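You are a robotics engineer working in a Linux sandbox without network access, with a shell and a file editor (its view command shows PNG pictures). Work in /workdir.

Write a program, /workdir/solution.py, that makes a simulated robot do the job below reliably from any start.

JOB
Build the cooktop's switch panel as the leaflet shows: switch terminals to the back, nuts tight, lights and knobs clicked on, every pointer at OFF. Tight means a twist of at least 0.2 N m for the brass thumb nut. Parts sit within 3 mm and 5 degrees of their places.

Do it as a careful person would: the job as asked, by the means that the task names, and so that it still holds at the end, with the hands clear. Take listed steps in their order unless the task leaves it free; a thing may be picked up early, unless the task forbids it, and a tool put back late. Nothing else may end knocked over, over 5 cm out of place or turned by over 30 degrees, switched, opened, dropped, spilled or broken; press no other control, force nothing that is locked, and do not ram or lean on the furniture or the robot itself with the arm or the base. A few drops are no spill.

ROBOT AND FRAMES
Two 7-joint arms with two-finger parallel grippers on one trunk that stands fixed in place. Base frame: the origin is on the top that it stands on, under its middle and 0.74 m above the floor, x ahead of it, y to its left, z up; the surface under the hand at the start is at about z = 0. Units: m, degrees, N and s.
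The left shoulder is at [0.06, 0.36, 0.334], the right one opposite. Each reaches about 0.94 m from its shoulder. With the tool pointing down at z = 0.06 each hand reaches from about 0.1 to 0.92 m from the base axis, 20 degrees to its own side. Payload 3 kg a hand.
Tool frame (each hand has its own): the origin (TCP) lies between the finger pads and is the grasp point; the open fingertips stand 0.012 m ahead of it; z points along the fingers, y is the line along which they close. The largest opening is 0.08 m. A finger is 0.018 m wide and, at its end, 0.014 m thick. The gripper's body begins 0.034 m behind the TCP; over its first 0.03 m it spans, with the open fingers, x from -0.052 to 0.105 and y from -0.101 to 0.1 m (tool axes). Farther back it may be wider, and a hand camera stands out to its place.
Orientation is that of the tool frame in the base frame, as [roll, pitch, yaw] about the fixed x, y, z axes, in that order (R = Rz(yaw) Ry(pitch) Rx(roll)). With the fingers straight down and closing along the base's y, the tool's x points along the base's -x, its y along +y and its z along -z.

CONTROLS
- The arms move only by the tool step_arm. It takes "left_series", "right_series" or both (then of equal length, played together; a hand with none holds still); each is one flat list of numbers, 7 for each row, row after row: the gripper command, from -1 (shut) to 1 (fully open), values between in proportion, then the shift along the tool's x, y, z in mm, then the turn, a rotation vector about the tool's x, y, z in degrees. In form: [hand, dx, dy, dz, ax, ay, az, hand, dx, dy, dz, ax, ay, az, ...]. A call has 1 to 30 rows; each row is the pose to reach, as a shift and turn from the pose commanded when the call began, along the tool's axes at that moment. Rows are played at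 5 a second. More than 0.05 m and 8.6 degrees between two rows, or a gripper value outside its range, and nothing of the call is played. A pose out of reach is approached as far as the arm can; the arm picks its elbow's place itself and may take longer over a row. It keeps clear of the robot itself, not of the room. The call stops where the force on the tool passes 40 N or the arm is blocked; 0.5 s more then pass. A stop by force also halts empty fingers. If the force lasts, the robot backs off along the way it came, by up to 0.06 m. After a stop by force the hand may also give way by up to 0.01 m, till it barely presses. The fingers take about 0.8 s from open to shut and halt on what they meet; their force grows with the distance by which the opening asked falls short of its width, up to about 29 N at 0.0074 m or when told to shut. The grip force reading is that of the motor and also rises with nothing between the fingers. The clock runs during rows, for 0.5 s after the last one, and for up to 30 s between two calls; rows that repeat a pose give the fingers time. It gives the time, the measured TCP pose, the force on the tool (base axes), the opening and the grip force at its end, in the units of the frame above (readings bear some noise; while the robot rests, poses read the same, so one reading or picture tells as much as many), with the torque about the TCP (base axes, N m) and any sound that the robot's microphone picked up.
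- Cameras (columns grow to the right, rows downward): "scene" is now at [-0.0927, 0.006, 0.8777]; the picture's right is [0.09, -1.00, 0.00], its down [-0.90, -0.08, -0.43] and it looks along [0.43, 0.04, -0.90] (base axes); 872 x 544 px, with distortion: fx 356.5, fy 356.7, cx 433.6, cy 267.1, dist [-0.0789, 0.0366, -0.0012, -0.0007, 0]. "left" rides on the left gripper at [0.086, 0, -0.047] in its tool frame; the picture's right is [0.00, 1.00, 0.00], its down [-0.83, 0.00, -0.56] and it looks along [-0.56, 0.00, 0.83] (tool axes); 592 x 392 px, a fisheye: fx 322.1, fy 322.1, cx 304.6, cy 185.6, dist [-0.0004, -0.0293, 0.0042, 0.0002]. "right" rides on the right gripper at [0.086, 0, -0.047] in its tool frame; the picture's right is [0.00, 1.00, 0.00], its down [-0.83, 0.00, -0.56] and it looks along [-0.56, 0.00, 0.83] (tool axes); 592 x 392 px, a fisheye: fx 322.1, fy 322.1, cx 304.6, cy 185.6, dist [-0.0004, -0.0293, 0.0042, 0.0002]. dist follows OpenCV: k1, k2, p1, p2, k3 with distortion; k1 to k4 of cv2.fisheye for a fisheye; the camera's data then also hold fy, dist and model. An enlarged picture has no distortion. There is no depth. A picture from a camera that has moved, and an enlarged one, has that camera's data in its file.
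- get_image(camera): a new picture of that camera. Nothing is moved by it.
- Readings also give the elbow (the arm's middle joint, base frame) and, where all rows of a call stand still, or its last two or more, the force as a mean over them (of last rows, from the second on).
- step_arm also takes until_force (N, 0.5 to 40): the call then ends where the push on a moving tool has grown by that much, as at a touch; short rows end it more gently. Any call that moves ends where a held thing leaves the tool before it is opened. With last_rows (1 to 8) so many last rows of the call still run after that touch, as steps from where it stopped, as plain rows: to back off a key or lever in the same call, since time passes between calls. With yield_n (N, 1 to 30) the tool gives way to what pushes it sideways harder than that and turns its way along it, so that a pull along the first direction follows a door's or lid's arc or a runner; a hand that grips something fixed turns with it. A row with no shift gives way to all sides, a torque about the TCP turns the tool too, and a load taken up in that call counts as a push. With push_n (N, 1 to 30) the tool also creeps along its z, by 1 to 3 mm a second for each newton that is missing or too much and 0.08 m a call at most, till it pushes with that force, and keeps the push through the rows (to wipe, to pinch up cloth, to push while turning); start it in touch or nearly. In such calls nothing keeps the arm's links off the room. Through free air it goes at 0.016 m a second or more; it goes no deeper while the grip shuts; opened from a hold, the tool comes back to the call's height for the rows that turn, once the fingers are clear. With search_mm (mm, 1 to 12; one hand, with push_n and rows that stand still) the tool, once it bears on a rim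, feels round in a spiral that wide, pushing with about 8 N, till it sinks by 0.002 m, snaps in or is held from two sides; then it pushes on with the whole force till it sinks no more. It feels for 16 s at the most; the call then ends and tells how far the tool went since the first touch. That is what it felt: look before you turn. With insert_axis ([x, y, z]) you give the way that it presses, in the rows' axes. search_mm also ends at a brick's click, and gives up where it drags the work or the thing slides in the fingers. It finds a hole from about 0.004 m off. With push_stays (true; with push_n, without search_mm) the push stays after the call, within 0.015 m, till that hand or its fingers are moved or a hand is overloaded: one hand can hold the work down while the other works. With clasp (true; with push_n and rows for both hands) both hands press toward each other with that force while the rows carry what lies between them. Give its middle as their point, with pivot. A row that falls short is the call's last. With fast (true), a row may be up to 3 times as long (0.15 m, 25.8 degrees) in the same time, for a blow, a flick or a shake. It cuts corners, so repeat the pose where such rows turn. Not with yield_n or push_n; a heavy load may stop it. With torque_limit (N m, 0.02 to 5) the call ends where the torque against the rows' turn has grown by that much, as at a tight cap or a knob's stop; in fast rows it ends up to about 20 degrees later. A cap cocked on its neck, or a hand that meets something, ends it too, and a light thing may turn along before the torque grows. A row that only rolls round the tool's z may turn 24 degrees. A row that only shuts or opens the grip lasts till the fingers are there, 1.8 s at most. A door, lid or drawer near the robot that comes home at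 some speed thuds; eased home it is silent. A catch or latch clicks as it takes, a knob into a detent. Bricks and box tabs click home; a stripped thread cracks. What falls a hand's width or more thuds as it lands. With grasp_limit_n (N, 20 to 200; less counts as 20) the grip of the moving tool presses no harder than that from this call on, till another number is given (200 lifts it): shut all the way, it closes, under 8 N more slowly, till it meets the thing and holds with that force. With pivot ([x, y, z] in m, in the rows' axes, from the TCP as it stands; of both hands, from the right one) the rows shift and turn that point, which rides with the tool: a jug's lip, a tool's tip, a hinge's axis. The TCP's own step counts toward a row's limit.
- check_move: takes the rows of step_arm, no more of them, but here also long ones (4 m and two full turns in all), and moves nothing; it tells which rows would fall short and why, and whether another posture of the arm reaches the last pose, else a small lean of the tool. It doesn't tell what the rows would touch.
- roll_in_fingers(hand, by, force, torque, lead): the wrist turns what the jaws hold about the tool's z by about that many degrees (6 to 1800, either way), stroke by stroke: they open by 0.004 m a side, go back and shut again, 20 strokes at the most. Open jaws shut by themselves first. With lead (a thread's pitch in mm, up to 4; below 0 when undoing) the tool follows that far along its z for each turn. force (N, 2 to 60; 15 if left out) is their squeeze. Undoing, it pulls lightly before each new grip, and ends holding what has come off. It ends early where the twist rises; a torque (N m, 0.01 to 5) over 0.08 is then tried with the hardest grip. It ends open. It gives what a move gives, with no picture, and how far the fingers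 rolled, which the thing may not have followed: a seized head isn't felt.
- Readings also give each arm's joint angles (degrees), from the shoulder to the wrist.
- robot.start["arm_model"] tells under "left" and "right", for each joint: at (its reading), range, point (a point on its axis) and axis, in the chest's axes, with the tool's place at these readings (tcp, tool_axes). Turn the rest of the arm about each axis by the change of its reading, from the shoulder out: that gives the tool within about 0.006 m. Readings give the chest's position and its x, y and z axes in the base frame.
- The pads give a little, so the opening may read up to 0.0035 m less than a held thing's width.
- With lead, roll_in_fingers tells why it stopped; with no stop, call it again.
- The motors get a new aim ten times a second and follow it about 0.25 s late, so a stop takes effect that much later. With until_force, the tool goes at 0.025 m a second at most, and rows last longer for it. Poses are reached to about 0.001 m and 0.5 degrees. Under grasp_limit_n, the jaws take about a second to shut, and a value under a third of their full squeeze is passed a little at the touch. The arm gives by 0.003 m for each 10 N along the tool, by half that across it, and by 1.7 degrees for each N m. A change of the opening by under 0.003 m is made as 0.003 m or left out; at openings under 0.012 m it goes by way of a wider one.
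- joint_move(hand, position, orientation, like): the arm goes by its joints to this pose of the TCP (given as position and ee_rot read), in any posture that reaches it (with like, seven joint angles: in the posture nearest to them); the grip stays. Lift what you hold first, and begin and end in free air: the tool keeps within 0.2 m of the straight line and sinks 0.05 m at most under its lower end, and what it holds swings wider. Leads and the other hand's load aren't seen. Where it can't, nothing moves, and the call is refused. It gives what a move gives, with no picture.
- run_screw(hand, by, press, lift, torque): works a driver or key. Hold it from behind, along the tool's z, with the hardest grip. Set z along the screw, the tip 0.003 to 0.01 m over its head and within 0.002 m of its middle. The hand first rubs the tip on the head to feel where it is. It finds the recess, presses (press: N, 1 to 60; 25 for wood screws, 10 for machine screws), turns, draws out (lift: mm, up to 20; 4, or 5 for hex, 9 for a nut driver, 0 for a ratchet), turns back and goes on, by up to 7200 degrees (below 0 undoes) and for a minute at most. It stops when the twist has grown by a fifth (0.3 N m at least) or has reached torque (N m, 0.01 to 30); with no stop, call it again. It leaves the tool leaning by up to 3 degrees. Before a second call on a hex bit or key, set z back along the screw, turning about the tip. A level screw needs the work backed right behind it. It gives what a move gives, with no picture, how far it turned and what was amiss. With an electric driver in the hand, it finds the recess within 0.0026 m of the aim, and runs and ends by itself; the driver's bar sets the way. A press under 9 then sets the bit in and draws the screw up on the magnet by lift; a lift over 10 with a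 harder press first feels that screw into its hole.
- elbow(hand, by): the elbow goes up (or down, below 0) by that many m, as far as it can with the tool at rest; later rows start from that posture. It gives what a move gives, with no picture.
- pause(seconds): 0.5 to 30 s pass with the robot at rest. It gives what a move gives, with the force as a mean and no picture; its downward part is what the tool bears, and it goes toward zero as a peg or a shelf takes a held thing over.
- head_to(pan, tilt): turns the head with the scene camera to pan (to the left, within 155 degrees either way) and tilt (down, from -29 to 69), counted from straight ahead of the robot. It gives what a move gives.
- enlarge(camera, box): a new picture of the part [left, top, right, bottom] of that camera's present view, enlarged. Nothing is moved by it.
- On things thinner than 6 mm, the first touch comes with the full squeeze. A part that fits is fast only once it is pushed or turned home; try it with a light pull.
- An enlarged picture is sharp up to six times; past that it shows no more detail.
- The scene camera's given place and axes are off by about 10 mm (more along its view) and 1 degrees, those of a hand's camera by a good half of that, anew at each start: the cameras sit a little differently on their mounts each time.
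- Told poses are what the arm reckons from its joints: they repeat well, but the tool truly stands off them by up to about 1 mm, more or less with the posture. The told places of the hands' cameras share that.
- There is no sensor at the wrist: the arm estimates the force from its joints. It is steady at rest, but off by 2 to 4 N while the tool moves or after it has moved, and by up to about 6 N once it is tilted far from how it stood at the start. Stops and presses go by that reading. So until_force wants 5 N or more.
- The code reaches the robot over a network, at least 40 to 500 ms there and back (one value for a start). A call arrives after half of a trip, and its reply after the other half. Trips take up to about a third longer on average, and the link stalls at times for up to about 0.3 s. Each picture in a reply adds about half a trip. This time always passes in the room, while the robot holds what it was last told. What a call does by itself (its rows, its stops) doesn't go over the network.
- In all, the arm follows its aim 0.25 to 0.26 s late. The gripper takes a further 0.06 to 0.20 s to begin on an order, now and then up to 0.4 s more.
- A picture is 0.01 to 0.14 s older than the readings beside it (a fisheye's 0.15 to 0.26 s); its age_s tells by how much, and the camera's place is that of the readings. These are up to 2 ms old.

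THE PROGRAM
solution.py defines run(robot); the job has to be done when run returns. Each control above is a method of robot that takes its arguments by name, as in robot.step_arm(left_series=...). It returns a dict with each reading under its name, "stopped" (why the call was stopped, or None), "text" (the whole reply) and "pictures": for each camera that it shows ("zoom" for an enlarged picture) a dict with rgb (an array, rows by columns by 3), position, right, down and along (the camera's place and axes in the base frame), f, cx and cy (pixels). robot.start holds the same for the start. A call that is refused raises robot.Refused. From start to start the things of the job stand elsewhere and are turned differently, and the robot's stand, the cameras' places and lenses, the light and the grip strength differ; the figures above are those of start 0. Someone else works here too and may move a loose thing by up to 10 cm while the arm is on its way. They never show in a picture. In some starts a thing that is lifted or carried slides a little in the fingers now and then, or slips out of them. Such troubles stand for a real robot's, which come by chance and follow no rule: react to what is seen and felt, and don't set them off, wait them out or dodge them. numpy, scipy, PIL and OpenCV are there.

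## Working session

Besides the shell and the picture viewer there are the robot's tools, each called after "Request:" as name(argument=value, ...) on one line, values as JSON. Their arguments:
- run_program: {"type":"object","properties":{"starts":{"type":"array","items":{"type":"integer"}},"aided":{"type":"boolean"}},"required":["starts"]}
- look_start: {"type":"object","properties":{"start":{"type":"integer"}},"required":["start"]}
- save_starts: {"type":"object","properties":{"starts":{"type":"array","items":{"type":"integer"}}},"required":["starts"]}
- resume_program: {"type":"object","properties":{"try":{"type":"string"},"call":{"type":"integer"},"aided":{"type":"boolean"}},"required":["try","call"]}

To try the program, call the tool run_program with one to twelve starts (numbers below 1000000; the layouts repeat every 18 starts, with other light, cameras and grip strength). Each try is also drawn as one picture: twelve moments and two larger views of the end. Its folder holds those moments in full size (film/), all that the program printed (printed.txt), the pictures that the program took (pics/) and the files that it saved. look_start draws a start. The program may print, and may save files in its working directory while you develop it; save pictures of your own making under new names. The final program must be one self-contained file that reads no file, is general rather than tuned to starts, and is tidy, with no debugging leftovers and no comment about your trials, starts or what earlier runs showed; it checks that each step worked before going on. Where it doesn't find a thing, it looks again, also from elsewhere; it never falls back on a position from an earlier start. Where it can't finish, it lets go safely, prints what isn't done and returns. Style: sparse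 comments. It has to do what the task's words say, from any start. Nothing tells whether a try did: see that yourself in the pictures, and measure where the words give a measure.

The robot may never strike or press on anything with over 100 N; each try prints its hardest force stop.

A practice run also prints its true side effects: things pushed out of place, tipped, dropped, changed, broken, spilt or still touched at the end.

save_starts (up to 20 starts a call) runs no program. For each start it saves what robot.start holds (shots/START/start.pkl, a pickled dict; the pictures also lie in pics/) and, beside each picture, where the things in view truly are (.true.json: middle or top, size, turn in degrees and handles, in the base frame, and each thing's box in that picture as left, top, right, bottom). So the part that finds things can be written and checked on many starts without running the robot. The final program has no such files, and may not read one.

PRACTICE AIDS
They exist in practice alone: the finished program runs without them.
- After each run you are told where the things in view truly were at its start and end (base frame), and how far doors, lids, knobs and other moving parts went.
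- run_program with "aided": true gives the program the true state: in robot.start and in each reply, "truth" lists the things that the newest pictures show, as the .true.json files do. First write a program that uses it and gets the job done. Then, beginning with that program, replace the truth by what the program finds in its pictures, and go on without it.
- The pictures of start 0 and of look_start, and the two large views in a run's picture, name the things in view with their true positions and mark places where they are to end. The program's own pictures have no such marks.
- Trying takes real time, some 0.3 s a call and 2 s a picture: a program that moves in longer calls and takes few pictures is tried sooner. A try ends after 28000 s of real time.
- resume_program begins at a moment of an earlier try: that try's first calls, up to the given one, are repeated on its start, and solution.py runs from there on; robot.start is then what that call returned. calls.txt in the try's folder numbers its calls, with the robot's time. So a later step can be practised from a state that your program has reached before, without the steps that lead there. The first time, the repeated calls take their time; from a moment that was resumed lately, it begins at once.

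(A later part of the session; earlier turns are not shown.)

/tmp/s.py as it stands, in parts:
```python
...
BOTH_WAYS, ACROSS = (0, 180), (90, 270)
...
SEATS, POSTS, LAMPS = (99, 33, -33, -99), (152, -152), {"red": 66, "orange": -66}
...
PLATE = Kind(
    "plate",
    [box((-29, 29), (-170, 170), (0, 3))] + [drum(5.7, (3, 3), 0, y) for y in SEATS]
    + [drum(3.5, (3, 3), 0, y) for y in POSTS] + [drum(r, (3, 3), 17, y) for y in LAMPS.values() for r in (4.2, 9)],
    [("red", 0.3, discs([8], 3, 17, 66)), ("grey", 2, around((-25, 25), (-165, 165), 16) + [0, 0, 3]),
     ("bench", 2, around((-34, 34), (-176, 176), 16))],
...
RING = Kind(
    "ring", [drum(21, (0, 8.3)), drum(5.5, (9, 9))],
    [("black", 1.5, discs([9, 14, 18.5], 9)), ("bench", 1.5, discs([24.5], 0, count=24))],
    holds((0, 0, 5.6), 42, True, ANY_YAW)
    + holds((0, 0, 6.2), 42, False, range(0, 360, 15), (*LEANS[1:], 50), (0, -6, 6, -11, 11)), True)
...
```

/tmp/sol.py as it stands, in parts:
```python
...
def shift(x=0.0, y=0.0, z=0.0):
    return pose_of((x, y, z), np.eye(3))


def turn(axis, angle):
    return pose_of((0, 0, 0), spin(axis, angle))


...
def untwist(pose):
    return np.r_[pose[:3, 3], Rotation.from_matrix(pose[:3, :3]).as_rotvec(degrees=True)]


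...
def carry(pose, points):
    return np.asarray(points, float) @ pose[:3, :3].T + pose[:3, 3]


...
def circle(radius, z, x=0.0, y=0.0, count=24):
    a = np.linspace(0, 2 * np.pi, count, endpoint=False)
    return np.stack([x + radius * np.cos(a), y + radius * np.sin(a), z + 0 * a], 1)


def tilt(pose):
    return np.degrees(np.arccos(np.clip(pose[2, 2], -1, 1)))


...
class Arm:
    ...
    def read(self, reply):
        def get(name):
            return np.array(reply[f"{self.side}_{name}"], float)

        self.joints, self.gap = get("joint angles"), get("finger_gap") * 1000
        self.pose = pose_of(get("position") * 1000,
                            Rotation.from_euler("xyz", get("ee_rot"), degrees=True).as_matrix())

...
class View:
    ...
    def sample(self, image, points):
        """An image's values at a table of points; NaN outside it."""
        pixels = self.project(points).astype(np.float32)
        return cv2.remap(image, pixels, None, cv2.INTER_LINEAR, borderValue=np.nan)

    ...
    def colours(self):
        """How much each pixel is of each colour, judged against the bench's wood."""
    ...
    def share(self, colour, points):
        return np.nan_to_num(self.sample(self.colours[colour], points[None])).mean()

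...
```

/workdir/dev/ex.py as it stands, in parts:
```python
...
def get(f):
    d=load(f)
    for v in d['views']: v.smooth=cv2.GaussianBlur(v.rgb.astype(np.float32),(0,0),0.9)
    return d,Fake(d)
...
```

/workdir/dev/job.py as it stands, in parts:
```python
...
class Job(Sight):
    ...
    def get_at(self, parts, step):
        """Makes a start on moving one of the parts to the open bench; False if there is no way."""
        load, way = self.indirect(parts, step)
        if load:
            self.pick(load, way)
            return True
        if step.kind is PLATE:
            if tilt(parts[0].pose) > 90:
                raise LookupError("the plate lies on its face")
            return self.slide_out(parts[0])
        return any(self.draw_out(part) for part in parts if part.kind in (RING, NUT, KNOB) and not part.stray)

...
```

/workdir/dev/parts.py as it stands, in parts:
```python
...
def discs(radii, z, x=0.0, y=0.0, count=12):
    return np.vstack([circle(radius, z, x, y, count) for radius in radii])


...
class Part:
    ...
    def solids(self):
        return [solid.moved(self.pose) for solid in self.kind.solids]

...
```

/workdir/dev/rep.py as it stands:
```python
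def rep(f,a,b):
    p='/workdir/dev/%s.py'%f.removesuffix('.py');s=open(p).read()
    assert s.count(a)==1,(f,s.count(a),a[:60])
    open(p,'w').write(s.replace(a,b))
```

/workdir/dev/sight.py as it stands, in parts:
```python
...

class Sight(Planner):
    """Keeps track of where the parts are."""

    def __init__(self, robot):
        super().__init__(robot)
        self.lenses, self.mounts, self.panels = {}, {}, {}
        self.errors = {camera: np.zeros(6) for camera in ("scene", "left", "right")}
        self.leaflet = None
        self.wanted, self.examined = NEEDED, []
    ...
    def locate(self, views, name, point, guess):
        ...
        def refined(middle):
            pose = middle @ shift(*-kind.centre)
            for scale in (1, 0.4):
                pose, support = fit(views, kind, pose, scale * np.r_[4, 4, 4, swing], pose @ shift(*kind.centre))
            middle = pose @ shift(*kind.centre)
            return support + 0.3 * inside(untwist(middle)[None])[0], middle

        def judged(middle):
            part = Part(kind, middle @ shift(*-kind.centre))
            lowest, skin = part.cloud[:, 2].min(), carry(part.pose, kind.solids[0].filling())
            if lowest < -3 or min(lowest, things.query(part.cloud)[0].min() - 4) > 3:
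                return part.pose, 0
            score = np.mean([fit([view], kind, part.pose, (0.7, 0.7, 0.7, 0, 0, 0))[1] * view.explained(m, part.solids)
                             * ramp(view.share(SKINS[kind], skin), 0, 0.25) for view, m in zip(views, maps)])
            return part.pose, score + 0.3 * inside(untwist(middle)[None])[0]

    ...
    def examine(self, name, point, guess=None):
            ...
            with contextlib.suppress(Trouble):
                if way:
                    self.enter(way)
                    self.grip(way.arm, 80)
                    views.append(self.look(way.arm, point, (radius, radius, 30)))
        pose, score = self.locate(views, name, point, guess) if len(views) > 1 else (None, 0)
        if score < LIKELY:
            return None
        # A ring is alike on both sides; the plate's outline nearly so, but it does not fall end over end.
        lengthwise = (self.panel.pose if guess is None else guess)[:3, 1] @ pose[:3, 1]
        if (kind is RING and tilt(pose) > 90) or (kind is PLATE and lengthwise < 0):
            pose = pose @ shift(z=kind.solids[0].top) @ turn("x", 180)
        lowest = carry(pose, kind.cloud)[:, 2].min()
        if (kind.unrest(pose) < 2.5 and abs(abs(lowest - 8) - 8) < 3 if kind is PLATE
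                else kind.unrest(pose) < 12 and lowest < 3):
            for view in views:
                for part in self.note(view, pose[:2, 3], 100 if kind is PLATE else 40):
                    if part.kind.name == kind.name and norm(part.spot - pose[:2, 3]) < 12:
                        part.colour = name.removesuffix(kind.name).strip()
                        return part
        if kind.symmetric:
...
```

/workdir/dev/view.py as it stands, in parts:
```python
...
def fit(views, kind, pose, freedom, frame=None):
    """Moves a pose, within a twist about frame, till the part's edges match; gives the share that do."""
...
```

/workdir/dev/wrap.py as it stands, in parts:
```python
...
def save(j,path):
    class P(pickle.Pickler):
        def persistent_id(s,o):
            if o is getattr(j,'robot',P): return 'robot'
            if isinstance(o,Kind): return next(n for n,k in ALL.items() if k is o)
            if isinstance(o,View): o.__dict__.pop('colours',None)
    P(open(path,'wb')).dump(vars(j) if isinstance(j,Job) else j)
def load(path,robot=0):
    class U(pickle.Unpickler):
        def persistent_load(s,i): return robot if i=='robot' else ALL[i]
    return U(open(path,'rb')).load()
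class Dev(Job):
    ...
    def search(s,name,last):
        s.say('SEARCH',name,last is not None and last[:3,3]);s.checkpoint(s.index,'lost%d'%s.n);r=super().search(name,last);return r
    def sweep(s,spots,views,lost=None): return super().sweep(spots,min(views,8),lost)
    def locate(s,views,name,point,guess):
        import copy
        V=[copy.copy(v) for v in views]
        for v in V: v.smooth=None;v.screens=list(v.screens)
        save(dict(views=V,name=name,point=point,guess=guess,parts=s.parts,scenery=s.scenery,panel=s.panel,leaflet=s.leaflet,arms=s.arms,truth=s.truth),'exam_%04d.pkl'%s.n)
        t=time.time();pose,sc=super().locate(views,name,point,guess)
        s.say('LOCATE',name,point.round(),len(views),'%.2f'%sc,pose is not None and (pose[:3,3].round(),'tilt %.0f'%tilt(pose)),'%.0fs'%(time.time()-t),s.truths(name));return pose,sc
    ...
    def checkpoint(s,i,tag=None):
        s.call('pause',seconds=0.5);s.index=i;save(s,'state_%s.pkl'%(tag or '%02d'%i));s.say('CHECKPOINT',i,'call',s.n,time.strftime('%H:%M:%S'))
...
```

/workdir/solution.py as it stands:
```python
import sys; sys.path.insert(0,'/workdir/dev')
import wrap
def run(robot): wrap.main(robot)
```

```bash
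cd /workdir; cat dev/view.py dev/ex.py dev/dev.sh dev/ev.sh dev/build.py; cat /tmp/t.py
```

```text
from plan import *


# ---------------------------------------------------------------- pictures

class View:
    """A picture and the camera that took it; screens are solids in the way."""

    def __init__(self, picture, screens=()):
        self.rgb, self.screens, self.postures = picture["rgb"], list(screens), []
        self.size = np.array(self.rgb.shape[1::-1])
        self.focus = np.array([picture["f"], picture.get("fy", picture["f"])])
        self.centre = np.array([picture["cx"], picture["cy"]])
        self.model, self.dist = picture.get("model"), picture.get("dist")
        axes = Rotation.from_matrix(np.stack([picture[k] for k in ("right", "down", "along")], 1)).as_matrix()
        self.told = self.pose = pose_of(np.array(picture["position"]) * 1000, axes)
        self.smooth = cv2.GaussianBlur(self.rgb.astype(np.float32), (0, 0), 0.9)

    def project(self, points, pose=None):
        p = carry(inv(self.pose if pose is None else pose), points)
        x = p[..., :2] / np.maximum(p[..., 2:], 1)
        if self.model == "fisheye":
            r = norm(x, axis=-1, keepdims=True) + 1e-9
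            t = np.arctan(r)
            x = x / r * t * np.polyval([*self.dist[::-1], 1], t * t)
        elif self.model == "radial":
            x = x * np.polyval([self.dist[1], self.dist[0], 1], (x * x).sum(-1, keepdims=True))
        return x * self.focus + self.centre

    def shows(self, pixels, margin=2):
        return ((pixels > margin) & (pixels < self.size - 1 - margin)).all(-1)

    def hidden(self, points):
        return np.any([np.zeros(len(points))] + [s.hides(self.pose[:3, 3], points, 1) for s in self.screens], 0)

    def sample(self, image, points):
        """An image's values at a table of points; NaN outside it."""
        pixels = self.project(points).astype(np.float32)
        return cv2.remap(image, pixels, None, cv2.INTER_LINEAR, borderValue=np.nan)

    def silhouette(self, solids):
        mask = np.zeros(self.size[::-1], np.uint8)
        for points in (carry(inv(self.pose), solid.vertices()) for solid in solids):
            ahead, behind = points[points[:, 2] > 20], points[points[:, 2] <= 20][:, None]
            cuts = ahead + (behind - ahead) * (ahead[:, 2:] - 20) / (ahead - behind)[..., 2:]
            if len(ahead):
                pixels = self.project(np.vstack([ahead, *cuts]), np.eye(4))
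                cv2.fillConvexPoly(mask, cv2.convexHull(pixels.astype(np.int32)), 1)
        return cv2.dilate(mask, np.ones((9, 9))) > 0

    def explained(self, evidence, solids):
        """How much of the evidence at and next to some solids they cover."""
        covered = self.silhouette(solids)
        near = cv2.distanceTransform(np.uint8(~covered), cv2.DIST_L2, 3) < 0.4 * np.sqrt(covered.sum())
        return (evidence[covered].clip(0).sum() + 1) / (evidence[near].clip(0).sum() + 2)

    def colours(self):
        """How much each pixel is of each colour, judged against the bench's wood."""
        red, green, blue = np.log(self.smooth + 6).transpose(2, 0, 1)
        a, b = red - green, green - blue
        woody = (a > 0.12) & (a < 0.45) & (b > 0.3) & (b < 0.85)
        a0, b0 = (float(np.median(np.r_[c[woody], [usual] * 3000])) for c, usual in ((a, 0.27), (b, 0.55)))
        a, b = a - a0, b - b0
        wood = ramp(np.hypot((a - 0.3 * b) / 0.12, b / 0.33), 1.3, 0.7)
        small = cv2.resize(np.dstack([wood * green, wood + 1e-4]), None, fx=0.1, fy=0.1, interpolation=cv2.INTER_AREA)
        small = cv2.GaussianBlur(small, (0, 0), 5)
        light = green - cv2.resize(small[..., 0] / small[..., 1], tuple(self.size))
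        red = ramp(a - 0.45 * b, 0.15, 0.4)
        grey = ramp(b, -0.15, -0.35) * (1 - red)
        brass = ramp(b, 0.15, 0.42)
        dark = ramp(light, -0.35, -0.75)
        lamp = np.maximum(ramp(a - 0.45 * b, 0.4, 0.7), brass * ramp(a, 0.15, 0.3))
        return {"wood": wood, "solid": 1 - wood, "grey": grey * ramp(light, -1.1, -0.7), "red": red, "lamp": lamp,
                "brass": brass * ramp(a, 0.35, 0.2), "brown": ramp(a - 0.45 * b, 0.1, 0.22),
                "black": (0.5 + 0.5 * dark) * ramp(b, -0.1, -0.3) * (1 - red), "hole": np.maximum(dark, lamp)}

    def share(self, colour, points):
        return np.nan_to_num(self.sample(self.colours[colour], points[None])).mean()

    def tint(self, points):
        """The typical colour at points, as logarithms."""
        pixels = np.clip(self.project(points), 0, self.size - 1).astype(int)
        return np.log(np.median(self.smooth[pixels[:, 1], pixels[:, 0]], 0) + 6)

    def likeness(self, kind, places, z):
        """How well places (x, y, yaw) of a kind of part match the picture."""
        axes, origins = spin("z", places[:, 2]).transpose(0, 2, 1), raised(places, z)[:, None]
        score = 1
        for colour, weight, points in kind.looks:
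            points = points @ axes + origins
            if colour == "bench":
                top = points + [0, 0, min(kind.height, 24)]
                values = np.fmax(self.sample(self.colours["wood"], points), self.sample(self.colours["wood"], top))
            else:
                values = self.sample(self.colours[colour], points)
            seen = np.maximum(np.isfinite(values).sum(1), 0.6 * values.shape[1])
            score = score * (0.02 + 0.98 * np.nansum(values, 1) / seen) ** weight
        return score

    def find(self, kind, xs, ys, z=0.0):
        """The likely poses of a kind of part within a part of the bench, with their scores."""
        colour, _, key = kind.looks[0]
        middle = key.mean(0)
        radius = norm(key - middle, axis=1).max() + 2
        grid = np.stack(np.meshgrid(np.arange(*xs, 2.0), np.arange(*ys, 2.0), [z + middle[2]]), -1)[:, :, 0]
        plan = np.nan_to_num(self.sample(self.colours[colour], grid))
        blobs = cv2.GaussianBlur(plan, (0, 0), radius / 3.2) - cv2.GaussianBlur(plan, (0, 0), radius)
        peaks = (blobs > 0.05) & (blobs == cv2.dilate(blobs, np.ones((7, 7))))
        found = []
        for peak in grid[peaks][np.argsort(-blobs[peaks])[:25]]:
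            def places(trials):
                return np.c_[trials[:, :2] - (spin("z", trials[:, 2]) @ middle)[:, :2], trials[:, 2]]

            best, score = best_of(lambda trials: self.likeness(kind, places(trials), z), raised(peak[None], 0)[0],
                                  (radius / 3 + 1, radius / 3 + 1, 180), enough=0.08)
            x, y, yaw = places(best[None])[0]
            if not self.hidden(peak[None])[0]:
                found.append((score, shift(x, y, z) @ turn("z", yaw)))
        return sorted(found, key=lambda hit: -hit[0])

    def outline(self, kind, pose):
        """The visible edges of a part: points in its frame, their pixels, normals and pixels per mm."""
        eye = carry(inv(pose), self.pose[:3, 3])
        points, ways = (np.vstack(e) for e in zip(*(solid.edges(eye) for solid in kind.solids)))
        world = carry(pose, points)
        pixels = self.project(world)
        along = self.project(carry(pose, points + 0.1 * ways)) - pixels
        seen = self.shows(pixels, 6) & ~self.hidden(world)
        for solid in kind.solids:
            seen &= ~solid.hides(eye, points)
        normals = along[:, ::-1] * [1, -1] / (norm(along, axis=1)[:, None] + 1e-9)
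        scale = self.focus[0] / carry(inv(self.pose), world)[:, 2]
        return points[seen], pixels[seen], normals[seen], scale[seen]

    def contrast(self, pixels, normals, steps, count):
        """The strength of an edge at so many steps to each side of each pixel."""
        across = np.arange(-count - 2, count + 3)[:, None] * (normals * steps[:, None])[:, None]
        values = cv2.remap(self.smooth, (pixels[:, None] + across).astype(np.float32), None, cv2.INTER_LINEAR,
                           borderMode=cv2.BORDER_REPLICATE)
        change = values[:, 4:] - values[:, :-4]
        return norm(change - 0.6 * change.mean(2, keepdims=True), axis=2)

    def trace(self, kind, pose, reach=0.6):
        """The picture's edges next to a part's: its points, the pixels found, normals, weights and share found."""
        points, pixels, normals, scale = self.outline(kind, pose)
        if len(points) < 12:
            return points, pixels, normals, 0 * scale, 0.0
        steps = np.maximum(scale * reach / 6, 0.4)
        strength = self.contrast(pixels, normals, steps, 6)
        peak, top = strength.argmax(1), strength.max(1)
        mass = np.maximum(strength - 0.6 * top[:, None], 0) * (abs(np.arange(13) - peak[:, None]) < 4) + 1e-9
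        offsets = mass @ np.arange(-6, 7) / mass.sum(1)
        good = (abs(peak - 6) < 6) & (top > 4)
        found = pixels + (offsets * steps)[:, None] * normals
        return points, found, normals, good / (steps * 6), np.mean(good & (abs(offsets) < 3.5))

    def misfit(self, traced, pose, camera=None):
        points, found, normals, weights, _ = traced
        return ((self.project(carry(pose, points), camera) - found) * normals).sum(1) * weights

    def profiles(self, kind, pose, nudged, spread):
        """A function that tells how much edge the outline meets after small moves; nudged: the poses after 0.01."""
        points, pixels, normals, scale = self.outline(kind, pose)
        if len(points) < 12:
            return lambda trials: np.zeros((len(trials), 1))
        rates = np.array([((self.project(carry(p, points)) - pixels) * normals).sum(1) * 100 for p in nudged])
        steps = np.maximum(scale * 0.12, 0.5)
        count = int(min(np.max(abs(rates).sum(0) * spread / steps), 150)) + 8
        strength = self.contrast(pixels, normals, steps, count)
        strength = cv2.GaussianBlur(strength / (strength + 12), (0, 1), 1 + count / 20)
        return lambda trials: strength[np.arange(len(points)),
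                                       np.clip(np.round(trials @ rates / steps).astype(int) + count, 0, 2 * count)]


def fit(views, kind, pose, freedom, frame=None):
    """Moves a pose, within a twist about frame, till the part's edges match; gives the share that do."""
    freedom = np.array(freedom, float)
    frame = pose if frame is None else frame

    def moved(v):
        return frame @ twist(v * freedom) @ inv(frame) @ pose

    def misfit(v):
        return np.concatenate([0.3 * v] + [view.misfit(traced, moved(v)) for view, traced in zip(views, traces)])

    v = np.zeros(6)
    for spread in (1, 0.3):
        profiles = [view.profiles(kind, moved(v), [moved(v + 0.01 * e) for e in np.eye(6)], spread) for view in views]
        v = v + best_of(lambda trials: sum(profile(trials).mean(1) for profile in profiles), np.zeros(6),
                        spread * (freedom > 0), 2500)[0]
    for _ in range(2):
        traces = [view.trace(kind, moved(v)) for view in views]
        v = least_squares(misfit, v, loss="cauchy", f_scale=0.3).x
    return moved(v), np.mean([view.trace(kind, moved(v))[4] for view in views])
import sys;sys.path.insert(0,'/workdir/dev')
from wrap import *
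from ov import *
class Fake(Job):
    def __init__(s,d):
        s.parts,s.scenery,s.panel,s.leaflet,s.arms=d['parts'],d['scenery'],d['panel'],d['leaflet'],d['arms'];s.furnish(s.panel.pose,s.leaflet);s.random=np.random.default_rng(0)
def get(f):
    d=load(f)
    for v in d['views']: v.smooth=cv2.GaussianBlur(v.rgb.astype(np.float32),(0,0),0.9)
    return d,Fake(d)
if __name__=='__main__':
    ims=[]
    for f in sum([sorted(glob.glob('/workdir/runs/%s.pkl'%p.replace('/','*/exam_'))) for p in sys.argv[2:]],[]):
        d,j=get(f);t=time.time();pose,sc=j.locate(d['views'],d['name'],d['point'],d['guess'])
        print(f[14:],d['name'],'%.2f'%sc,pose is not None and (pose[:3,3].round(),round(tilt(pose))),'%.0fs'%(time.time()-t),[(np.array(t['centre'])*1000,t['tilt']) for t in d['truth'] or [] if KINDS[d['name']].name in t['name'] and norm(np.array(t['centre'])*1000-d['point'])<120])
        ims+=[overlay(v,[] if pose is None else [(KINDS[d['name']],pose)],'%s %.2f'%(f[-8:-4],sc)) for v in d['views']]
    mont(ims,3 if len(ims)<10 else 6,int(sys.argv[1]))
#!/bin/bash
# dev.sh [args of wrap.main]
printf "import sys; sys.path.insert(0,'/workdir/dev')\nimport wrap\ndef run(robot): wrap.main(robot$1)\n" > /workdir/solution.py
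#!/bin/bash
# ev.sh RUN [pattern] [width]: the events of a run
for f in /workdir/runs/$1*/log.txt; do echo "== $f"; grep -E "${2:-RECOVER|LOCATE|INJECT|SEARCH|Error|stray}" $f | sed -E 's/  */ /g; s/\[ /[/g; s/\.([] ,])/\1/g; s/array//g; s/## //; s/np.float64//g' | cut -c1-${3:-150}; done
import re,sys
out=[]
for n in 'core parts plan view sight job'.split():
    s=open('/workdir/dev/%s.py'%n).read()
    s=re.sub(r'^from \w+ import \*\n\n\n','',s,flags=re.M)
    s=re.sub(r'^ *self\.report\(locals\(\)\)\n','',s,flags=re.M)
    s=s.replace('    def report(self, a): pass\n\n','')
    out.append(s.rstrip('\n')+'\n')
s='\n\n'.join(out)
for i,l in enumerate(s.split('\n')):
    if len(l)>120: print('long',i+1,l[:60])
compile(s,'x','exec');open(sys.argv[1] if len(sys.argv)>1 else '/workdir/solution.py','w').write(s);print(s.count('\n'),'lines')
import sys,time;sys.path.insert(0,'/workdir/dev')
from wrap import *
for run,ex in (('052_start26','exam_0200'),('052_start28','exam_0192')):
    f=sorted(glob.glob('/workdir/runs/%s/state_lost*'%run))
    f=[x for x in f if x[-7:-4] in('189','184')][0]
    j=Job.__new__(Job);vars(j).update(load(f));j.barred=[]
    d=load('/workdir/runs/%s/%s.pkl'%(run,ex))
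    pose,sc=j.locate(d['views'],'plate',d['point'],d['guess'])
    if pose[1,1]<0: pose=pose@shift(z=3)@turn('x',180)
    print(run,untwist(pose),sc)
    p=Part(PLATE,pose,stray=True);j.parts.append(p)
    t=time.time();l,w=j.indirect([p],STEPS[4]);print(l and (l.arm.side,untwist(l.grasp.pinch),w.cost,untwist(l.staging)),time.time()-t)
    t=time.time();w=j.way_to_slide(p);print(w and (w.arm.side,w.cost,w.poses[1][:3,3],w.poses[-1][:3,3],w.joints),time.time()-t)
```

```bash
cd /workdir; ls runs/052_start26/*.pkl runs/052_start28/*.pkl | xargs -n1 basename | tr '\n' ' '; sed -i "s#^    pose,sc=j.locate#    for v in d['views']: v.smooth=cv2.GaussianBlur(v.rgb.astype(np.float32),(0,0),0.9)\n    pose,sc=j.locate#" /tmp/t.py; time python /tmp/t.py; dev/ev.sh 052_start26 "" 220 | tail -20; dev/ev.sh 052_start28 "" 220 | tail
```

```text
exam_0200.pkl exam_0213.pkl exam_0226.pkl exam_0239.pkl exam_0252.pkl exam_0265.pkl exam_0278.pkl exam_0291.pkl exam_0304.pkl exam_0317.pkl exam_0330.pkl exam_0343.pkl load_0092.pkl load_0096.pkl load_0112.pkl load_0116.pkl load_0132.pkl load_0136.pkl load_0164.pkl load_0168.pkl load_0184.pkl seat_0102.pkl seat_0122.pkl seat_0142.pkl seat_0174.pkl state_00.pkl state_01.pkl state_02.pkl state_03.pkl state_04.pkl state_lost143.pkl state_lost189.pkl state_lost200.pkl state_lost213.pkl state_lost226.pkl state_lost239.pkl state_lost252.pkl state_lost265.pkl state_lost278.pkl state_lost291.pkl state_lost304.pkl state_lost317.pkl state_lost330.pkl exam_0192.pkl exam_0199.pkl exam_0206.pkl exam_0213.pkl exam_0220.pkl exam_0227.pkl exam_0234.pkl exam_0241.pkl exam_0248.pkl exam_0255.pkl exam_0262.pkl exam_0269.pkl load_0094.pkl load_0098.pkl load_0114.pkl load_0118.pkl load_0134.pkl load_0138.pkl load_0154.pkl load_0159.pkl load_0175.pkl seat_0104.pkl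 seat_0124.pkl seat_0144.pkl seat_0165.pkl state_00.pkl state_01.pkl state_02.pkl state_03.pkl state_04.pkl state_lost184.pkl state_lost192.pkl state_lost199.pkl state_lost206.pkl state_lost213.pkl state_lost220.pkl state_lost227.pkl state_lost234.pkl state_lost241.pkl state_lost248.pkl state_lost255.pkl state_lost262.pkl 052_start26 [ 377.79 -268.28    8.91   -0.94 -167.25    0.47] 1.1168591914322274
None 0.0009496212005615234
('left', np.float64(60.874855566203145), array([ 377.13, -268.29,   20.39]), array([379.63, -30.5 ,  20.39]), array([  60.97,   42.55,    2.71,   89.22,   -2.45,   48.29, -116.  ])) 0.4758799076080322
052_start28 [ 480.59 -288.48    9.46    3.52    0.04    6.5 ] 1.2414868687795155
('right', array([ -0.01,   0.  ,  -3.58,  -0.13,   0.13, -90.  ]), np.float64(37.091936901000686), array([ 409.46, -349.65,   27.91,   -5.  ,   -0.23,    1.61])) 2.3790931701660156
('right', np.float64(168.84519842705208), array([ 483.72, -288.31,   27.99]), array([ 516.57, -576.44,   27.99]), array([  5.18,   4.73,   1.69, 159.33, -13.69,   0.97,  14.  ])) 0.12164950370788574
[265 610s] SEARCH plate [377.72 -269.7 8.79]
[278 658s] LOCATE plate [377 -270 2] 3 1.11 (([377, -270, 8]), 'tilt 167') 18s [([0.377, -0.269, 0.008], 13)]
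[278 658s] RECOVER no way was found to take the plate
[278 658s] SEARCH plate [377.45 -269.77 8.21]
[291 703s] LOCATE plate [377 -270 2] 3 1.10 (([378, -270, 9]), 'tilt 167') 19s [([0.377, -0.269, 0.008], 13)]
[291 703s] RECOVER no way was found to take the plate
[291 703s] SEARCH plate [377.82 -269.9 8.79]
[304 749s] LOCATE plate [377 -270 2] 3 1.11 (([378, -270, 9]), 'tilt 167') 17s [([0.377, -0.269, 0.008], 13)]
[304 749s] RECOVER no way was found to take the plate
[304 749s] SEARCH plate [377.79 -269.9 9.21]
[317 795s] LOCATE plate [377 -270 3] 3 1.10 (([378, -270, 8]), 'tilt 168') 19s [([0.377, -0.269, 0.008], 13)]
[317 795s] RECOVER no way was found to take the plate
[317 795s] SEARCH plate [377.63 -269.79 8.13]
[330 842s] LOCATE plate [377 -270 2] 3 1.08 (([377, -269, 5]), 'tilt 13') 17s [([0.377, -0.269, 0.008], 13)]
[330 842s] RECOVER no way was found to take the plate
[330 842s] SEARCH plate [376.78 -269.33 5.29]
[343 888s] LOCATE plate [377 -269 3] 3 1.08 (([377, -272, 8]), 'tilt 167') 18s [([0.377, -0.269, 0.008], 13)]
 if s.troubles>12: raise LookupError('too many troubles')
LookupError: too many troubles
[343 888s] RECOVER None
[255 689s] LOCATE plate [481 -289 4] 3 1.25 (([481, -289, 13]), 'tilt 176') 15s []
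[255 689s] RECOVER no way was found to take the plate
[255 689s] SEARCH plate [480.55 -288.94 12.53]
[262 721s] LOCATE plate [481 -289 4] 3 1.24 (([481, -289, 13]), 'tilt 177') 18s []
[262 721s] RECOVER no way was found to take the plate
[262 721s] SEARCH plate [480.62 -288.92 12.73]
[269 752s] LOCATE plate [481 -289 4] 3 1.24 (([481, -289, 13]), 'tilt 176') 18s []
 if s.troubles>12: raise LookupError('too many troubles')
LookupError: too many troubles
[269 752s] RECOVER None
real	0m40.129s
user	1m10.182s
sys	0m0.882s
```

```bash
cd /workdir; sed -i "s#if pose\[1,1\]<0#if pose[:3,1]@d['guess'][:3,1]<0#" /tmp/t.py; time python /tmp/t.py; dev/dev.sh ",state='/workdir/runs/052_start26/state_lost189.pkl',last=5"; tail -n 25 runs/052_start26/calls.txt | head -3; grep -n "CHECKPOINT" runs/052_start26/log.txt | head -8
```

```text
052_start26 [ 377.79 -268.28    8.91   -0.94 -167.25    0.47] 1.1168591914322274
None 0.00099945068359375
('left', np.float64(60.874855566203145), array([ 377.13, -268.29,   20.39]), array([379.63, -30.5 ,  20.39]), array([  60.97,   42.55,    2.71,   89.22,   -2.45,   48.29, -116.  ])) 0.4974842071533203
052_start28 [ 480.59 -288.48    9.46    3.52    0.04    6.5 ] 1.2414868687795155
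('right', array([ -0.01,   0.  ,  -3.58,  -0.13,   0.13, -90.  ]), np.float64(37.091936901000686), array([ 409.46, -349.65,   27.91,   -5.  ,   -0.23,    1.61])) 2.6035783290863037
('right', np.float64(168.84519842705208), array([ 483.72, -288.31,   27.99]), array([ 516.57, -576.44,   27.99]), array([  5.18,   4.73,   1.69, 159.33, -13.69,   0.97,  14.  ])) 0.13055634498596191
321 824.7 s joint_move
322 827.9 s joint_move
323 827.9 s enlarge
93:[82 185s] ## CHECKPOINT 0 call 82 19:34:58
118:[103 212s] ## CHECKPOINT 1 call 103 19:35:31
142:[123 239s] ## CHECKPOINT 2 call 123 19:36:06
166:[143 263s] ## CHECKPOINT 3 call 143 19:36:39
169:[144 264s] ## CHECKPOINT 3 call 144 19:36:40
210:[175 332s] ## CHECKPOINT 4 call 175 19:38:09
229:[190 353s] ## CHECKPOINT 4 call 190 19:38:35
244:[201 395s] ## CHECKPOINT 4 call 201 19:39:30
real	0m42.636s
user	1m14.551s
sys	0m0.842s
```

```bash
cd /workdir; python dev/ex.py 590 052_start26/0200; python - <<'E'
import sys;sys.path.insert(0,'/workdir/dev')
from wrap import *
d=load('/workdir/runs/052_start26/exam_0200.pkl');print(untwist(d['guess']),[t for t in d['truth'] if 'plate' in t['name']])
E
sed -n 210,232p runs/052_start26/log.txt | cut -c1-260
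```

```text
052_start26/exam_0200.pkl plate 1.12 (array([ 378., -268.,    9.]), 167) 25s [(array([ 377., -269.,    8.]), 13)]
[ 306.32 -265.42   75.4    -0.2    -0.1    -0.2 ] [{'name': 'dial plate', 'centre': [0.377, -0.269, 0.008], 'size': [0.34, 0.058, 0.003], 'yaw': -90.0, 'tilt': 13, 'foot_top_z': [0.0, 0.016]}]
[175 332s] ## CHECKPOINT 4 call 175 19:38:09
[175 332s] ## PICK plate  left [ 442.52 -270.77] cost 14 
[176 336s] joint_move l  [ 443.  -270.8  103.3] gap 79.9 F [-1.7 -0.6 -0.5] Tz -0.03  J[ 56.  50.   4.  78.  -4.  53. -37.]
[178 336s] enlarge {'camera': 'left', 'box': [3, 0, 557, 344]}
[178 336s] ## NOTE | plate [ 441. -272.   16.] -8 sc0.94 true-est [ 1.6 -0.2 -1. ] yaw -0.2
[180 341s] step_arm l  [ 442.8 -270.9  103.2] gap 74.1 F [-1.6 -0.7 -0.5] Tz -0.03  
[181 342s] step_arm l  [ 441.2 -272.    59. ] gap 74.1 F [-1.4 -0.2  1. ] Tz -0.07  
[182 344s] step_arm l {'until_force': 10} [ 441.8 -272.    29.3] gap 74.1 F [-1.3 -0.5  1.5] Tz 0.01  
[183 346s] step_arm l  [ 441.6 -271.9   29. ] gap 57.5 F [-1.3 -0.4  1.7] Tz 0.04  
[184 346s] enlarge {'camera': 'left', 'box': [0, 0, 592, 392]}
[184 346s] ## GRASPED plate 0.90 [ 0.2 -1.2 -0.1 -0. ] true-est [ 0.4 -0.1 -1. ] yaw 0.0
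[185 347s] step_arm l  [ 441.5 -272.2   40.2] gap 57.5 F [-2.3 -0.9 -2.7] Tz -0.15  
[186 347s] ## LINE [[441, -272, 41], [395, -269, 54], [349, -267, 88], [303, -265, 88], [303, -265, 88]]
[187 347s] DROP a part slipped out of the fingers None None [array([ 306.3, -265.4,   88.4]), array([ 192.7, -906.6,  391.2])]
[187 347s] ## RECOVER a part slipped out of the fingers
[188 351s] step_arm l  [ 306.5 -265.1   88.1] gap 66.6 F [-0.9 -0.6 -0.7] Tz -0.09  
[189 352s] step_arm l  [ 306.5 -265.4  102.6] gap 66.6 F [-2.3 -0.5 -0.1] Tz -0.05  
[189 352s] ## SEARCH plate [ 306.32 -265.42   75.4 ]
[190 353s] pause {'seconds': 0.5}
[190 353s] ## CHECKPOINT 4 call 190 19:38:35
[191 355s] joint_move l  [ 258.3 -238.6  291. ] gap 66.6 F [-1.1 -1.7 -0.1] Tz -0.05  J[ 78.  12.  -5. 112.  -9.  48.  49.]
[192 356s] step_arm l  [ 258.4 -238.6  290.8] gap 79.9 F [-1.3 -1.8  0. ] Tz -0.04  
[193 356s] enlarge {'camera': 'left', 'box': [52, 0, 514, 256]}
```

View /workdir/pics/t.png

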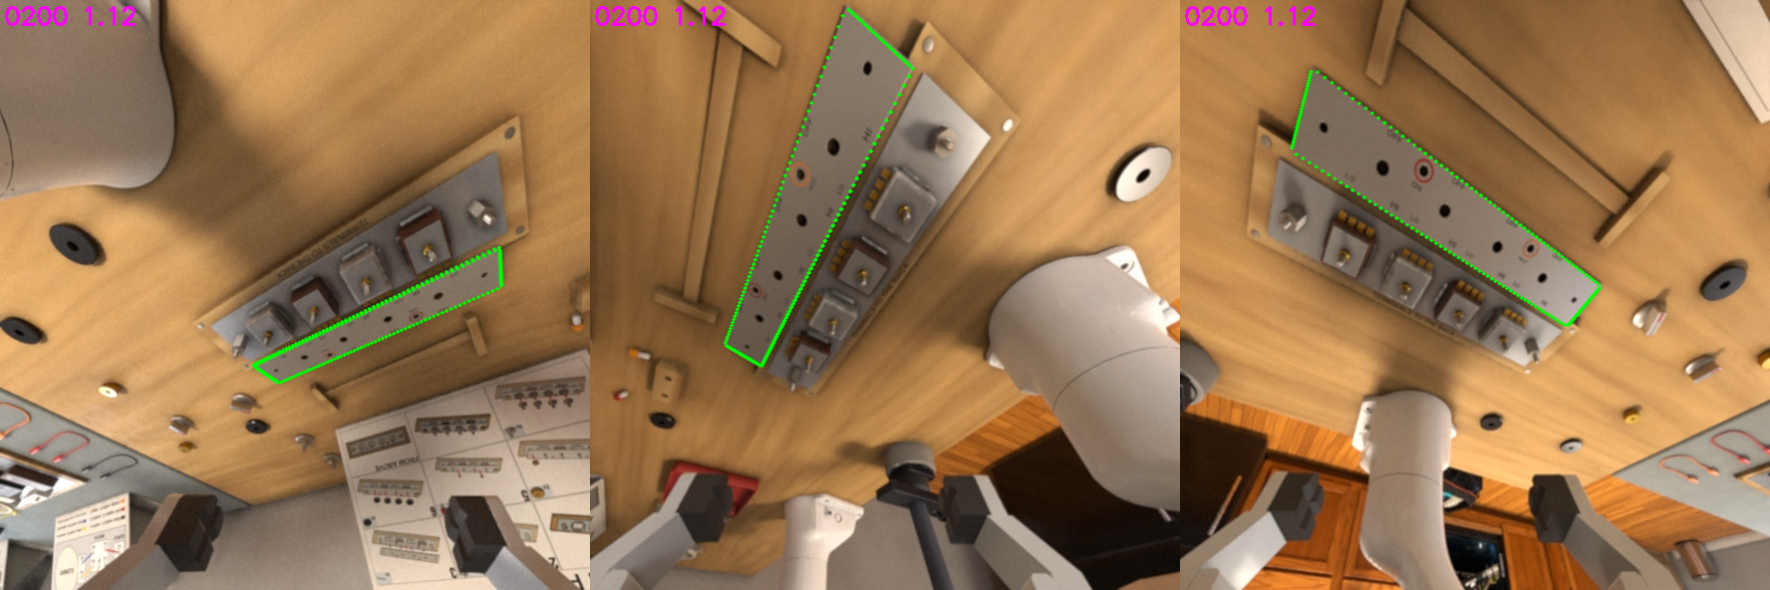

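```bash
cd /workdir; cat dev/rep.py; python - <<'E'
import sys;sys.path.insert(0,'/workdir/dev')
from rep import rep
rep('sight','''        # A ring is alike on both sides; the plate's outline nearly so, but it does not fall end over end.
        lengthwise = (self.panel.pose if guess is None else guess)[:3, 1] @ pose[:3, 1]
        if (kind is RING and tilt(pose) > 90) or (kind is PLATE and lengthwise < 0):
            pose = pose @ shift(z=kind.solids[0].top) @ turn("x", 180)
''','''        if kind in (RING, PLATE):
            pose = right_way_up(views, kind, pose)
''')
rep('sight','''class Sight(Planner):''','''def right_way_up(views, kind, pose):
    """A ring is alike on both sides; the plate's face and its left end are told by the red circle."""
    over = shift(z=kind.solids[0].top) @ turn("x", 180)
    pose = pose @ over if tilt(pose) > 90 else pose
    if kind is RING:
        return pose
    poses = [pose, pose @ turn("z", 180)]
    reds = [max(view.share("red", carry(p, kind.looks[0][2])) for view in views) for p in poses]
    return poses[np.argmax(reds)] if max(reds) > 0.15 else pose @ over


class Sight(Planner):''')
E
cat > /tmp/t2.py <<'E'
import sys,time;sys.path.insert(0,'/workdir/dev')
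from wrap import *
from ex import get
for f in ('052_start26/exam_0200','052_start28/exam_0192'):
    d,j=get('/workdir/runs/%s.pkl'%f)
    pose,sc=j.locate(d['views'],'plate',d['point'],d['guess'])
    p=right_way_up(d['views'],PLATE,pose);print(untwist(p))
    for q in (p,p@turn('z',180)): print([[round(v.share(c,carry(q,discs([r],3,17,66))),2) for v in d['views']] for r in (7,8) for c in ('red','brown')])
E
python /tmp/t2.py
```

```text
def rep(f,a,b):
    p='/workdir/dev/%s.py'%f.removesuffix('.py');s=open(p).read()
    assert s.count(a)==1,(f,s.count(a),a[:60])
    open(p,'w').write(s.replace(a,b))
[ 377.13 -268.29    5.99   -0.32   12.74   -0.64]
[[np.float32(0.0), np.float32(0.19), np.float32(0.53)], [np.float32(0.18), np.float32(0.68), np.float32(0.86)], [np.float32(0.0), np.float32(0.23), np.float32(0.73)], [np.float32(0.16), np.float32(0.74), np.float32(0.99)]]
[[np.float32(0.0), np.float32(0.0), np.float32(0.0)], [np.float32(0.0), np.float32(0.0), np.float32(0.0)], [np.float32(0.0), np.float32(0.0), np.float32(0.0)], [np.float32(0.0), np.float32(0.0), np.float32(0.0)]]
[ 480.59 -288.48    9.46    3.52    0.04    6.5 ]
[[np.float32(0.37), np.float32(0.5), np.float32(0.29)], [np.float32(0.91), np.float32(0.95), np.float32(0.77)], [np.float32(0.44), np.float32(0.54), np.float32(0.53)], [np.float32(0.97), np.float32(0.97), np.float32(0.98)]]
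[[np.float32(0.0), np.float32(0.0), np.float32(0.0)], [np.float32(0.0), np.float32(0.0), np.float32(0.0)], [np.float32(0.0), np.float32(0.0), np.float32(0.0)], [np.float32(0.0), np.float32(0.0), np.float32(0.0)]]
```

```bash
cd /workdir; python - <<'E'
import sys;sys.path.insert(0,'/workdir/dev')
from rep import rep
rep('sight','''max(view.share("red", carry(p, kind.looks[0][2])) for view in views) for p in poses]
    return poses[np.argmax(reds)] if max(reds) > 0.15''','''max(view.share("brown", carry(p, kind.looks[0][2])) for view in views) for p in poses]
    return poses[np.argmax(reds)] if max(reds) > 0.25''')
E
sed -i "s#^    if pose\[:3,1\]@d.*#    pose=right_way_up(d['views'],PLATE,pose)#" /tmp/t.py; python /tmp/t.py; cat solution.py
```

```text
052_start26 [ 377.13 -268.29    5.99   -0.32   12.74   -0.64] 1.1168591914322274
None 0.17325592041015625
('left', np.float64(60.08996328989775), array([ 377.79, -268.28,   23.31]), array([380.3 , -30.51,  23.31]), array([64.91, 42.3 , -2.11, 89.16,  1.89, 48.58, 61.5 ])) 0.6442365646362305
052_start28 [ 480.59 -288.48    9.46    3.52    0.04    6.5 ] 1.2414868687795155
('right', array([ -0.01,   0.  ,  -3.58,  -0.13,   0.13, -90.  ]), np.float64(37.091936901000686), array([ 409.46, -349.65,   27.91,   -5.  ,   -0.23,    1.61])) 2.6170132160186768
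('right', np.float64(168.84519842705208), array([ 483.72, -288.31,   27.99]), array([ 516.57, -576.44,   27.99]), array([  5.18,   4.73,   1.69, 159.33, -13.69,   0.97,  14.  ])) 0.12839198112487793
import sys; sys.path.insert(0,'/workdir/dev')
import wrap
def run(robot): wrap.main(robot,state='/workdir/runs/052_start26/state_lost189.pkl',last=5)
```

Request:
resume_program(try="052_start26", call=190, aided=true)

```text
start 26: the program ran to its end; ended at 461 s after 35 calls; force stops 0; side effects: none; picture: runs/053_start26/film.png
truly, at the start (base frame, m): brown burner switch middle [0.169, -0.105, 0.026], turned -104.0 degrees; white burner switch middle [0.25, 0.005, 0.026], turned 178.0 degrees; brown burner switch middle [0.381, 0.023, 0.026], turned -82.0 degrees; white burner switch middle [0.253, 0.101, 0.026], turned -88.0 degrees; dial plate middle [0.443, -0.272, 0.018], turned -98.0 degrees; dial ring middle [0.178, -0.319, 0.005], turned -111.0 degrees; dial ring middle [0.479, -0.557, 0.005], turned -49.0 degrees; dial ring middle [0.125, -0.492, 0.005], turned 46.0 degrees; dial ring middle [0.146, -0.68, 0.005], turned 92.0 degrees; brass thumb nut middle [0.272, -0.69, 0.008], turned -109.0 degrees; brass thumb nut middle [0.456, -0.739, 0.008], turned -107.0 degrees; red pilot light middle [0.529, 0.092, 0.006], turned -22.0 degrees; orange pilot light middle [0.507, -0.022, 0.007], turned 9.0 degrees; burner knob middle [0.409, -0.525, 0.012], turned -58.0 degrees; burner knob middle [0.565, -0.503, 0.012], turned -122.0 degrees; burner knob middle [0.659, -0.494, 0.012], turned 71.0 degrees
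truly, at the end (base frame, m): brown burner switch middle [0.308, -0.298, 0.041], turned -90.0 degrees; white burner switch middle [0.307, -0.364, 0.041], turned -89.0 degrees; brown burner switch middle [0.307, -0.166, 0.041], turned -90.0 degrees; white burner switch middle [0.307, -0.232, 0.041], turned -90.0 degrees; dial plate middle [0.377, -0.269, 0.008], turned -90.0 degrees; dial ring middle [0.462, 0.135, 0.005], turned -156.0 degrees; dial ring middle [0.479, -0.557, 0.005], turned -49.0 degrees; dial ring middle [0.125, -0.492, 0.005], turned 46.0 degrees; dial ring middle [0.146, -0.68, 0.005], turned 92.0 degrees; brass thumb nut middle [0.272, -0.69, 0.008], turned -109.0 degrees; brass thumb nut middle [0.456, -0.739, 0.008], turned -107.0 degrees; red pilot light middle [0.529, 0.092, 0.006], turned -22.0 degrees; orange pilot light middle [0.507, -0.022, 0.007], turned 9.0 degrees; burner knob middle [0.409, -0.525, 0.012], turned -58.0 degrees; burner knob middle [0.565, -0.503, 0.012], turned -122.0 degrees; burner knob middle [0.659, -0.494, 0.012], turned 71.0 degrees
FAILED 4 LookupError('the plate lies on its face')
done at 461.2 []
```

```bash
cd /workdir; cut -c1-240 runs/053_start26/log.txt | tail -50; ls runs/053_start26/
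```

```text
[200 362s] ## NOTE | ring [461. 138.   0.] 0 sc0.86  | red light [532. 100.   0.] -120 sc0.76  | holder [462.  16.   0.] -180 sc0.86  | orange light [513. -19.   0.] -169 sc0.60 
[200 362s] ## NOTE
[200 362s] ## NOTE | nut [ 457. -737.    0.] 0 sc0.97  | nut [ 273. -688.    0.] 0 sc0.90  | ring [ 480. -556.    0.] 0 sc0.86  | knob [ 566. -502.    0.] -32 sc0.70  | knob [ 397. -672.    0.] -3 sc0.66  | knob [ 660. -492.    0.] 161 sc0.
[200 362s] ## NOTE | nut [ 273. -688.    0.] 0 sc0.90  | knob [ 397. -672.    0.] -3 sc0.66  | knob [ 408. -527.    0.] 30 sc0.59 
[201 387s] joint_move l  [198.2 876.8 518.6] gap 66.6 F [-1.3 -1.7  0.7] Tz -0.09  J[-74. -12.  -1. 108.   0.  72.  -0.]
[202 390s] joint_move r  [ 180.6 -655.1  235.8] gap 79.9 F [-0.3  1.  -0.9] Tz 0.03  J[-67. -28.   1. 160.  -4.  57. -18.]
[203 390s] enlarge {'camera': 'right', 'box': [104, 0, 502, 276]}
[203 390s] ## NOTE | nut [ 272. -691.    0.] 0 sc0.85  | ring [ 126. -493.    0.] 0 sc0.77  | ring [ 146. -681.    0.] 0 sc0.70 
[204 392s] joint_move r  [ 283.1 -510.1  207.8] gap 79.9 F [-1.9 -1.4 -1.7] Tz -0.12  J[-33. -20.  -6. 157.   6.  71.  12.]
[205 392s] enlarge {'camera': 'right', 'box': [104, 0, 498, 307]}
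[205 392s] ## NOTE
[206 397s] joint_move r  [ 120.4 -877.2  236.3] gap 79.9 F [-0.2  2.  -1.8] Tz 0.02  J[-84.   7.   1. 122.   2.  60.   9.]
[207 397s] enlarge {'camera': 'right', 'box': [142, 0, 453, 236]}
[207 397s] ## NOTE
[208 401s] joint_move r  [ 512.8 -386.3  219.8] gap 79.9 F [-0.2  0.7 -2.6] Tz -0.08  J[-22.   2.  15. 132.  12.  63.  21.]
[209 404s] joint_move r  [141.4  22.3 207.5] gap 79.9 F [-1.5  0.4 -0.5] Tz -0.11  J[ 68.  -4.   1. 142.  23.  66.  31.]
[210 404s] enlarge {'camera': 'right', 'box': [111, 0, 482, 294]}
[210 404s] ## NOTE
[211 408s] joint_move r  [ 362.  -337.1  210. ] gap 79.9 F [-0.2  1.7 -1.2] Tz 0.05  J[  3. -16.  -1. 153.   5.  69.   8.]
[212 411s] joint_move r  [ 122.9 -584.9  208. ] gap 79.9 F [-0.4  0.7 -2.6] Tz 0.02  J[-62. -28.  -4. 165. -14.  72. -16.]
[213 411s] enlarge {'camera': 'right', 'box': [105, 0, 501, 308]}
[213 411s] ## NOTE | ring [ 125. -493.    0.] 0 sc0.74  | ring [ 146. -681.    0.] 0 sc0.58 
[214 415s] joint_move r  [ 330.9 -443.4  268.9] gap 79.9 F [-1.4  2.1 -0.7] Tz -0.13  J[-46. -57.  27. 172.  38.  61. -78.]
[215 415s] enlarge {'camera': 'right', 'box': [98, 0, 548, 251]}
[216 416s] joint_move r  [ 378.8 -470.5  268.6] gap 79.9 F [-0.8  1.7 -2.5] Tz -0.09  J[ -24.  -30.   -1.  158.   13.   58. -121.]
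[217 416s] enlarge {'camera': 'right', 'box': [84, 0, 522, 221]}
[218 420s] joint_move r  [ 426.4 -388.3  269. ] gap 79.9 F [-1.5  0.7 -0.4] Tz -0.02  J[  48.  -31.  -48.  148.  -30.   69. -189.]
[219 420s] enlarge {'camera': 'right', 'box': [96, 0, 546, 250]}
[219 420s] ## LOCATE plate [ 378. -416.   10.] 3 0.40 (array([ 377., -402.,    9.]), 'tilt 168') 45s [([0.377, -0.269, 0.008], 13)]
[220 455s] joint_move r  [ 330.8 -151.8  269.3] gap 79.9 F [-0.9  0.3 -2.1] Tz 0.02  J[ 36. -40.   3. 169.   0.  39.   8.]
[221 455s] enlarge {'camera': 'right', 'box': [98, 0, 548, 249]}
[222 458s] joint_move r  [ 378.2 -179.4  268.9] gap 79.9 F [-1.9  0.6 -3.1] Tz -0.07  J[ 27. -30.  -1. 160.  14.  46. -74.]
[223 458s] enlarge {'camera': 'right', 'box': [84, 0, 521, 222]}
[224 461s] joint_move r  [426.1 -96.4 269. ] gap 79.9 F [-1.5 -1.4 -1. ] Tz -0.16  J[  29.   -6.    7.  133.    2.   65. -176.]
[225 461s] enlarge {'camera': 'right', 'box': [98, 0, 548, 250]}
[225 461s] ## LOCATE plate [ 378. -124.   10.] 3 0.80 (array([ 378., -194.,   10.]), 'tilt 167') 34s [([0.377, -0.269, 0.008], 13)]
[225 461s] ## Traceback (most recent call last):
  File "/workdir/dev/wrap.py", line 123, in main
    j.do(STEPS[i]);j.checkpoint(i+1)
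    ~~~~^^^^^^^^^^
  File "/workdir/dev/job.py", line 561, in do
    self.take(step)
    ~~~~~~~~~^^^^^^
  File "/workdir/dev/job.py", line 540, in take
    elif not self.get_at(strays or loose(), step):
             ~~~~~~~~~~~^^^^^^^^^^^^^^^^^^^^^^^^^
  File "/workdir/dev/job.py", line 297, in get_at
    raise LookupError("the plate lies on its face")
LookupError: the plate lies on its face

calls.txt
exam_0219.pkl
exam_0225.pkl
film
film.png
log.txt
pics
printed.txt
solution.py
state_lost190.pkl
```

```bash
cd /workdir; python - <<'E'
import sys;sys.path.insert(0,'/workdir/dev')
from rep import rep
s=open('dev/sight.py').read()
a=s.index('def right_way_up');b=s.index('class Sight')
s=s[:a]+'''def face_up(views, kind, pose):
    """A ring is alike on both sides. The plate is aligned by its red circle, and counts as face down without it."""
    over = shift(z=kind.solids[0].top) @ turn("x", 180)
    pose = pose @ over if kind in (RING, PLATE) and tilt(pose) > 90 else pose
    if kind is not PLATE:
        return pose
    poses = [pose @ shift(0, y) @ turn("z", yaw) for y in range(-200, 200, 2) for yaw in BOTH_WAYS]
    circles, surrounds = (np.array([carry(p, circle(r, 3, 17, LAMPS["red"])) for p in poses]) for r in (8, 11.5))
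    reds = np.max([np.nan_to_num(view.sample(view.colours["brown"], circles)
                                 * view.sample(view.colours["grey"], surrounds)).mean(1) for view in views], 0)
    return poses[reds.argmax()] if reds.max() > 0.25 else pose @ over


'''+s[b:]
open('dev/sight.py','w').write(s)
rep('sight','''        if kind in (RING, PLATE):
            pose = right_way_up(views, kind, pose)
''','')
rep('sight','''                pose, support = fit(views, kind, pose, scale * np.r_[4, 4, 4, swing], pose @ shift(*kind.centre))
''','''                pose, support = fit(views, kind, pose, scale * np.r_[4, 4, 4, swing], pose @ shift(*kind.centre))
                pose = face_up(views, kind, pose) if scale == 1 else pose
''')
rep('sight','''            if lowest < -3 or min(lowest, things.query(part.cloud)[0].min() - 4) > 3:
''','''            afloat = min(lowest, things.query(part.cloud)[0].min() - 4) > 3
            if lowest < -3 or afloat or (kind is PLATE and tilt(part.pose) > 90):
''')
rep('job','''            if tilt(parts[0].pose) > 90:
                raise LookupError("the plate lies on its face")
''','')
rep('wrap','''s.checkpoint(s.index,'lost%d'%s.n);r=''','''s.lost.update({} if last is None else {name:last});s.checkpoint(s.index,'lost%d'%s.n);s.lost.pop(name,None);r=''')
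E
python dev/ex.py 300 052_start26/0200 053_start26/0219 053_start26/0225 052_start28/0192
```

```text
052_start26/exam_0200.pkl plate 1.09 (array([ 377., -269.,    5.]), 13) 21s [(array([ 377., -269.,    8.]), 13)]
053_start26/exam_0219.pkl plate 1.01 (array([ 378., -269.,    6.]), 12) 10s []
053_start26/exam_0225.pkl plate 1.16 (array([ 377., -270.,    6.]), 12) 11s []
052_start28/exam_0192.pkl plate 1.22 (array([ 481., -288.,    9.]), 3) 19s [(array([ 481., -289.,   12.]), 3)]
```

```bash
cd /workdir; mkdir -p dev/states; python - <<'E'
import sys;sys.path.insert(0,'/workdir/dev')
from wrap import *
for run,st,ex in (('052_start26','189','0200'),('052_start28','184','0192')):
    d=load('/workdir/runs/%s/state_lost%s.pkl'%(run,st),'robot')
    j=Job.__new__(Job);vars(j).update(d);j.robot=object()
    j.lost['plate']=load('/workdir/runs/%s/exam_%s.pkl'%(run,ex))['guess']
    save(j,'/workdir/dev/states/%s.pkl'%run)
E
dev/dev.sh ",state='/workdir/dev/states/052_start26.pkl',last=5"
```

```text
(no output)
```

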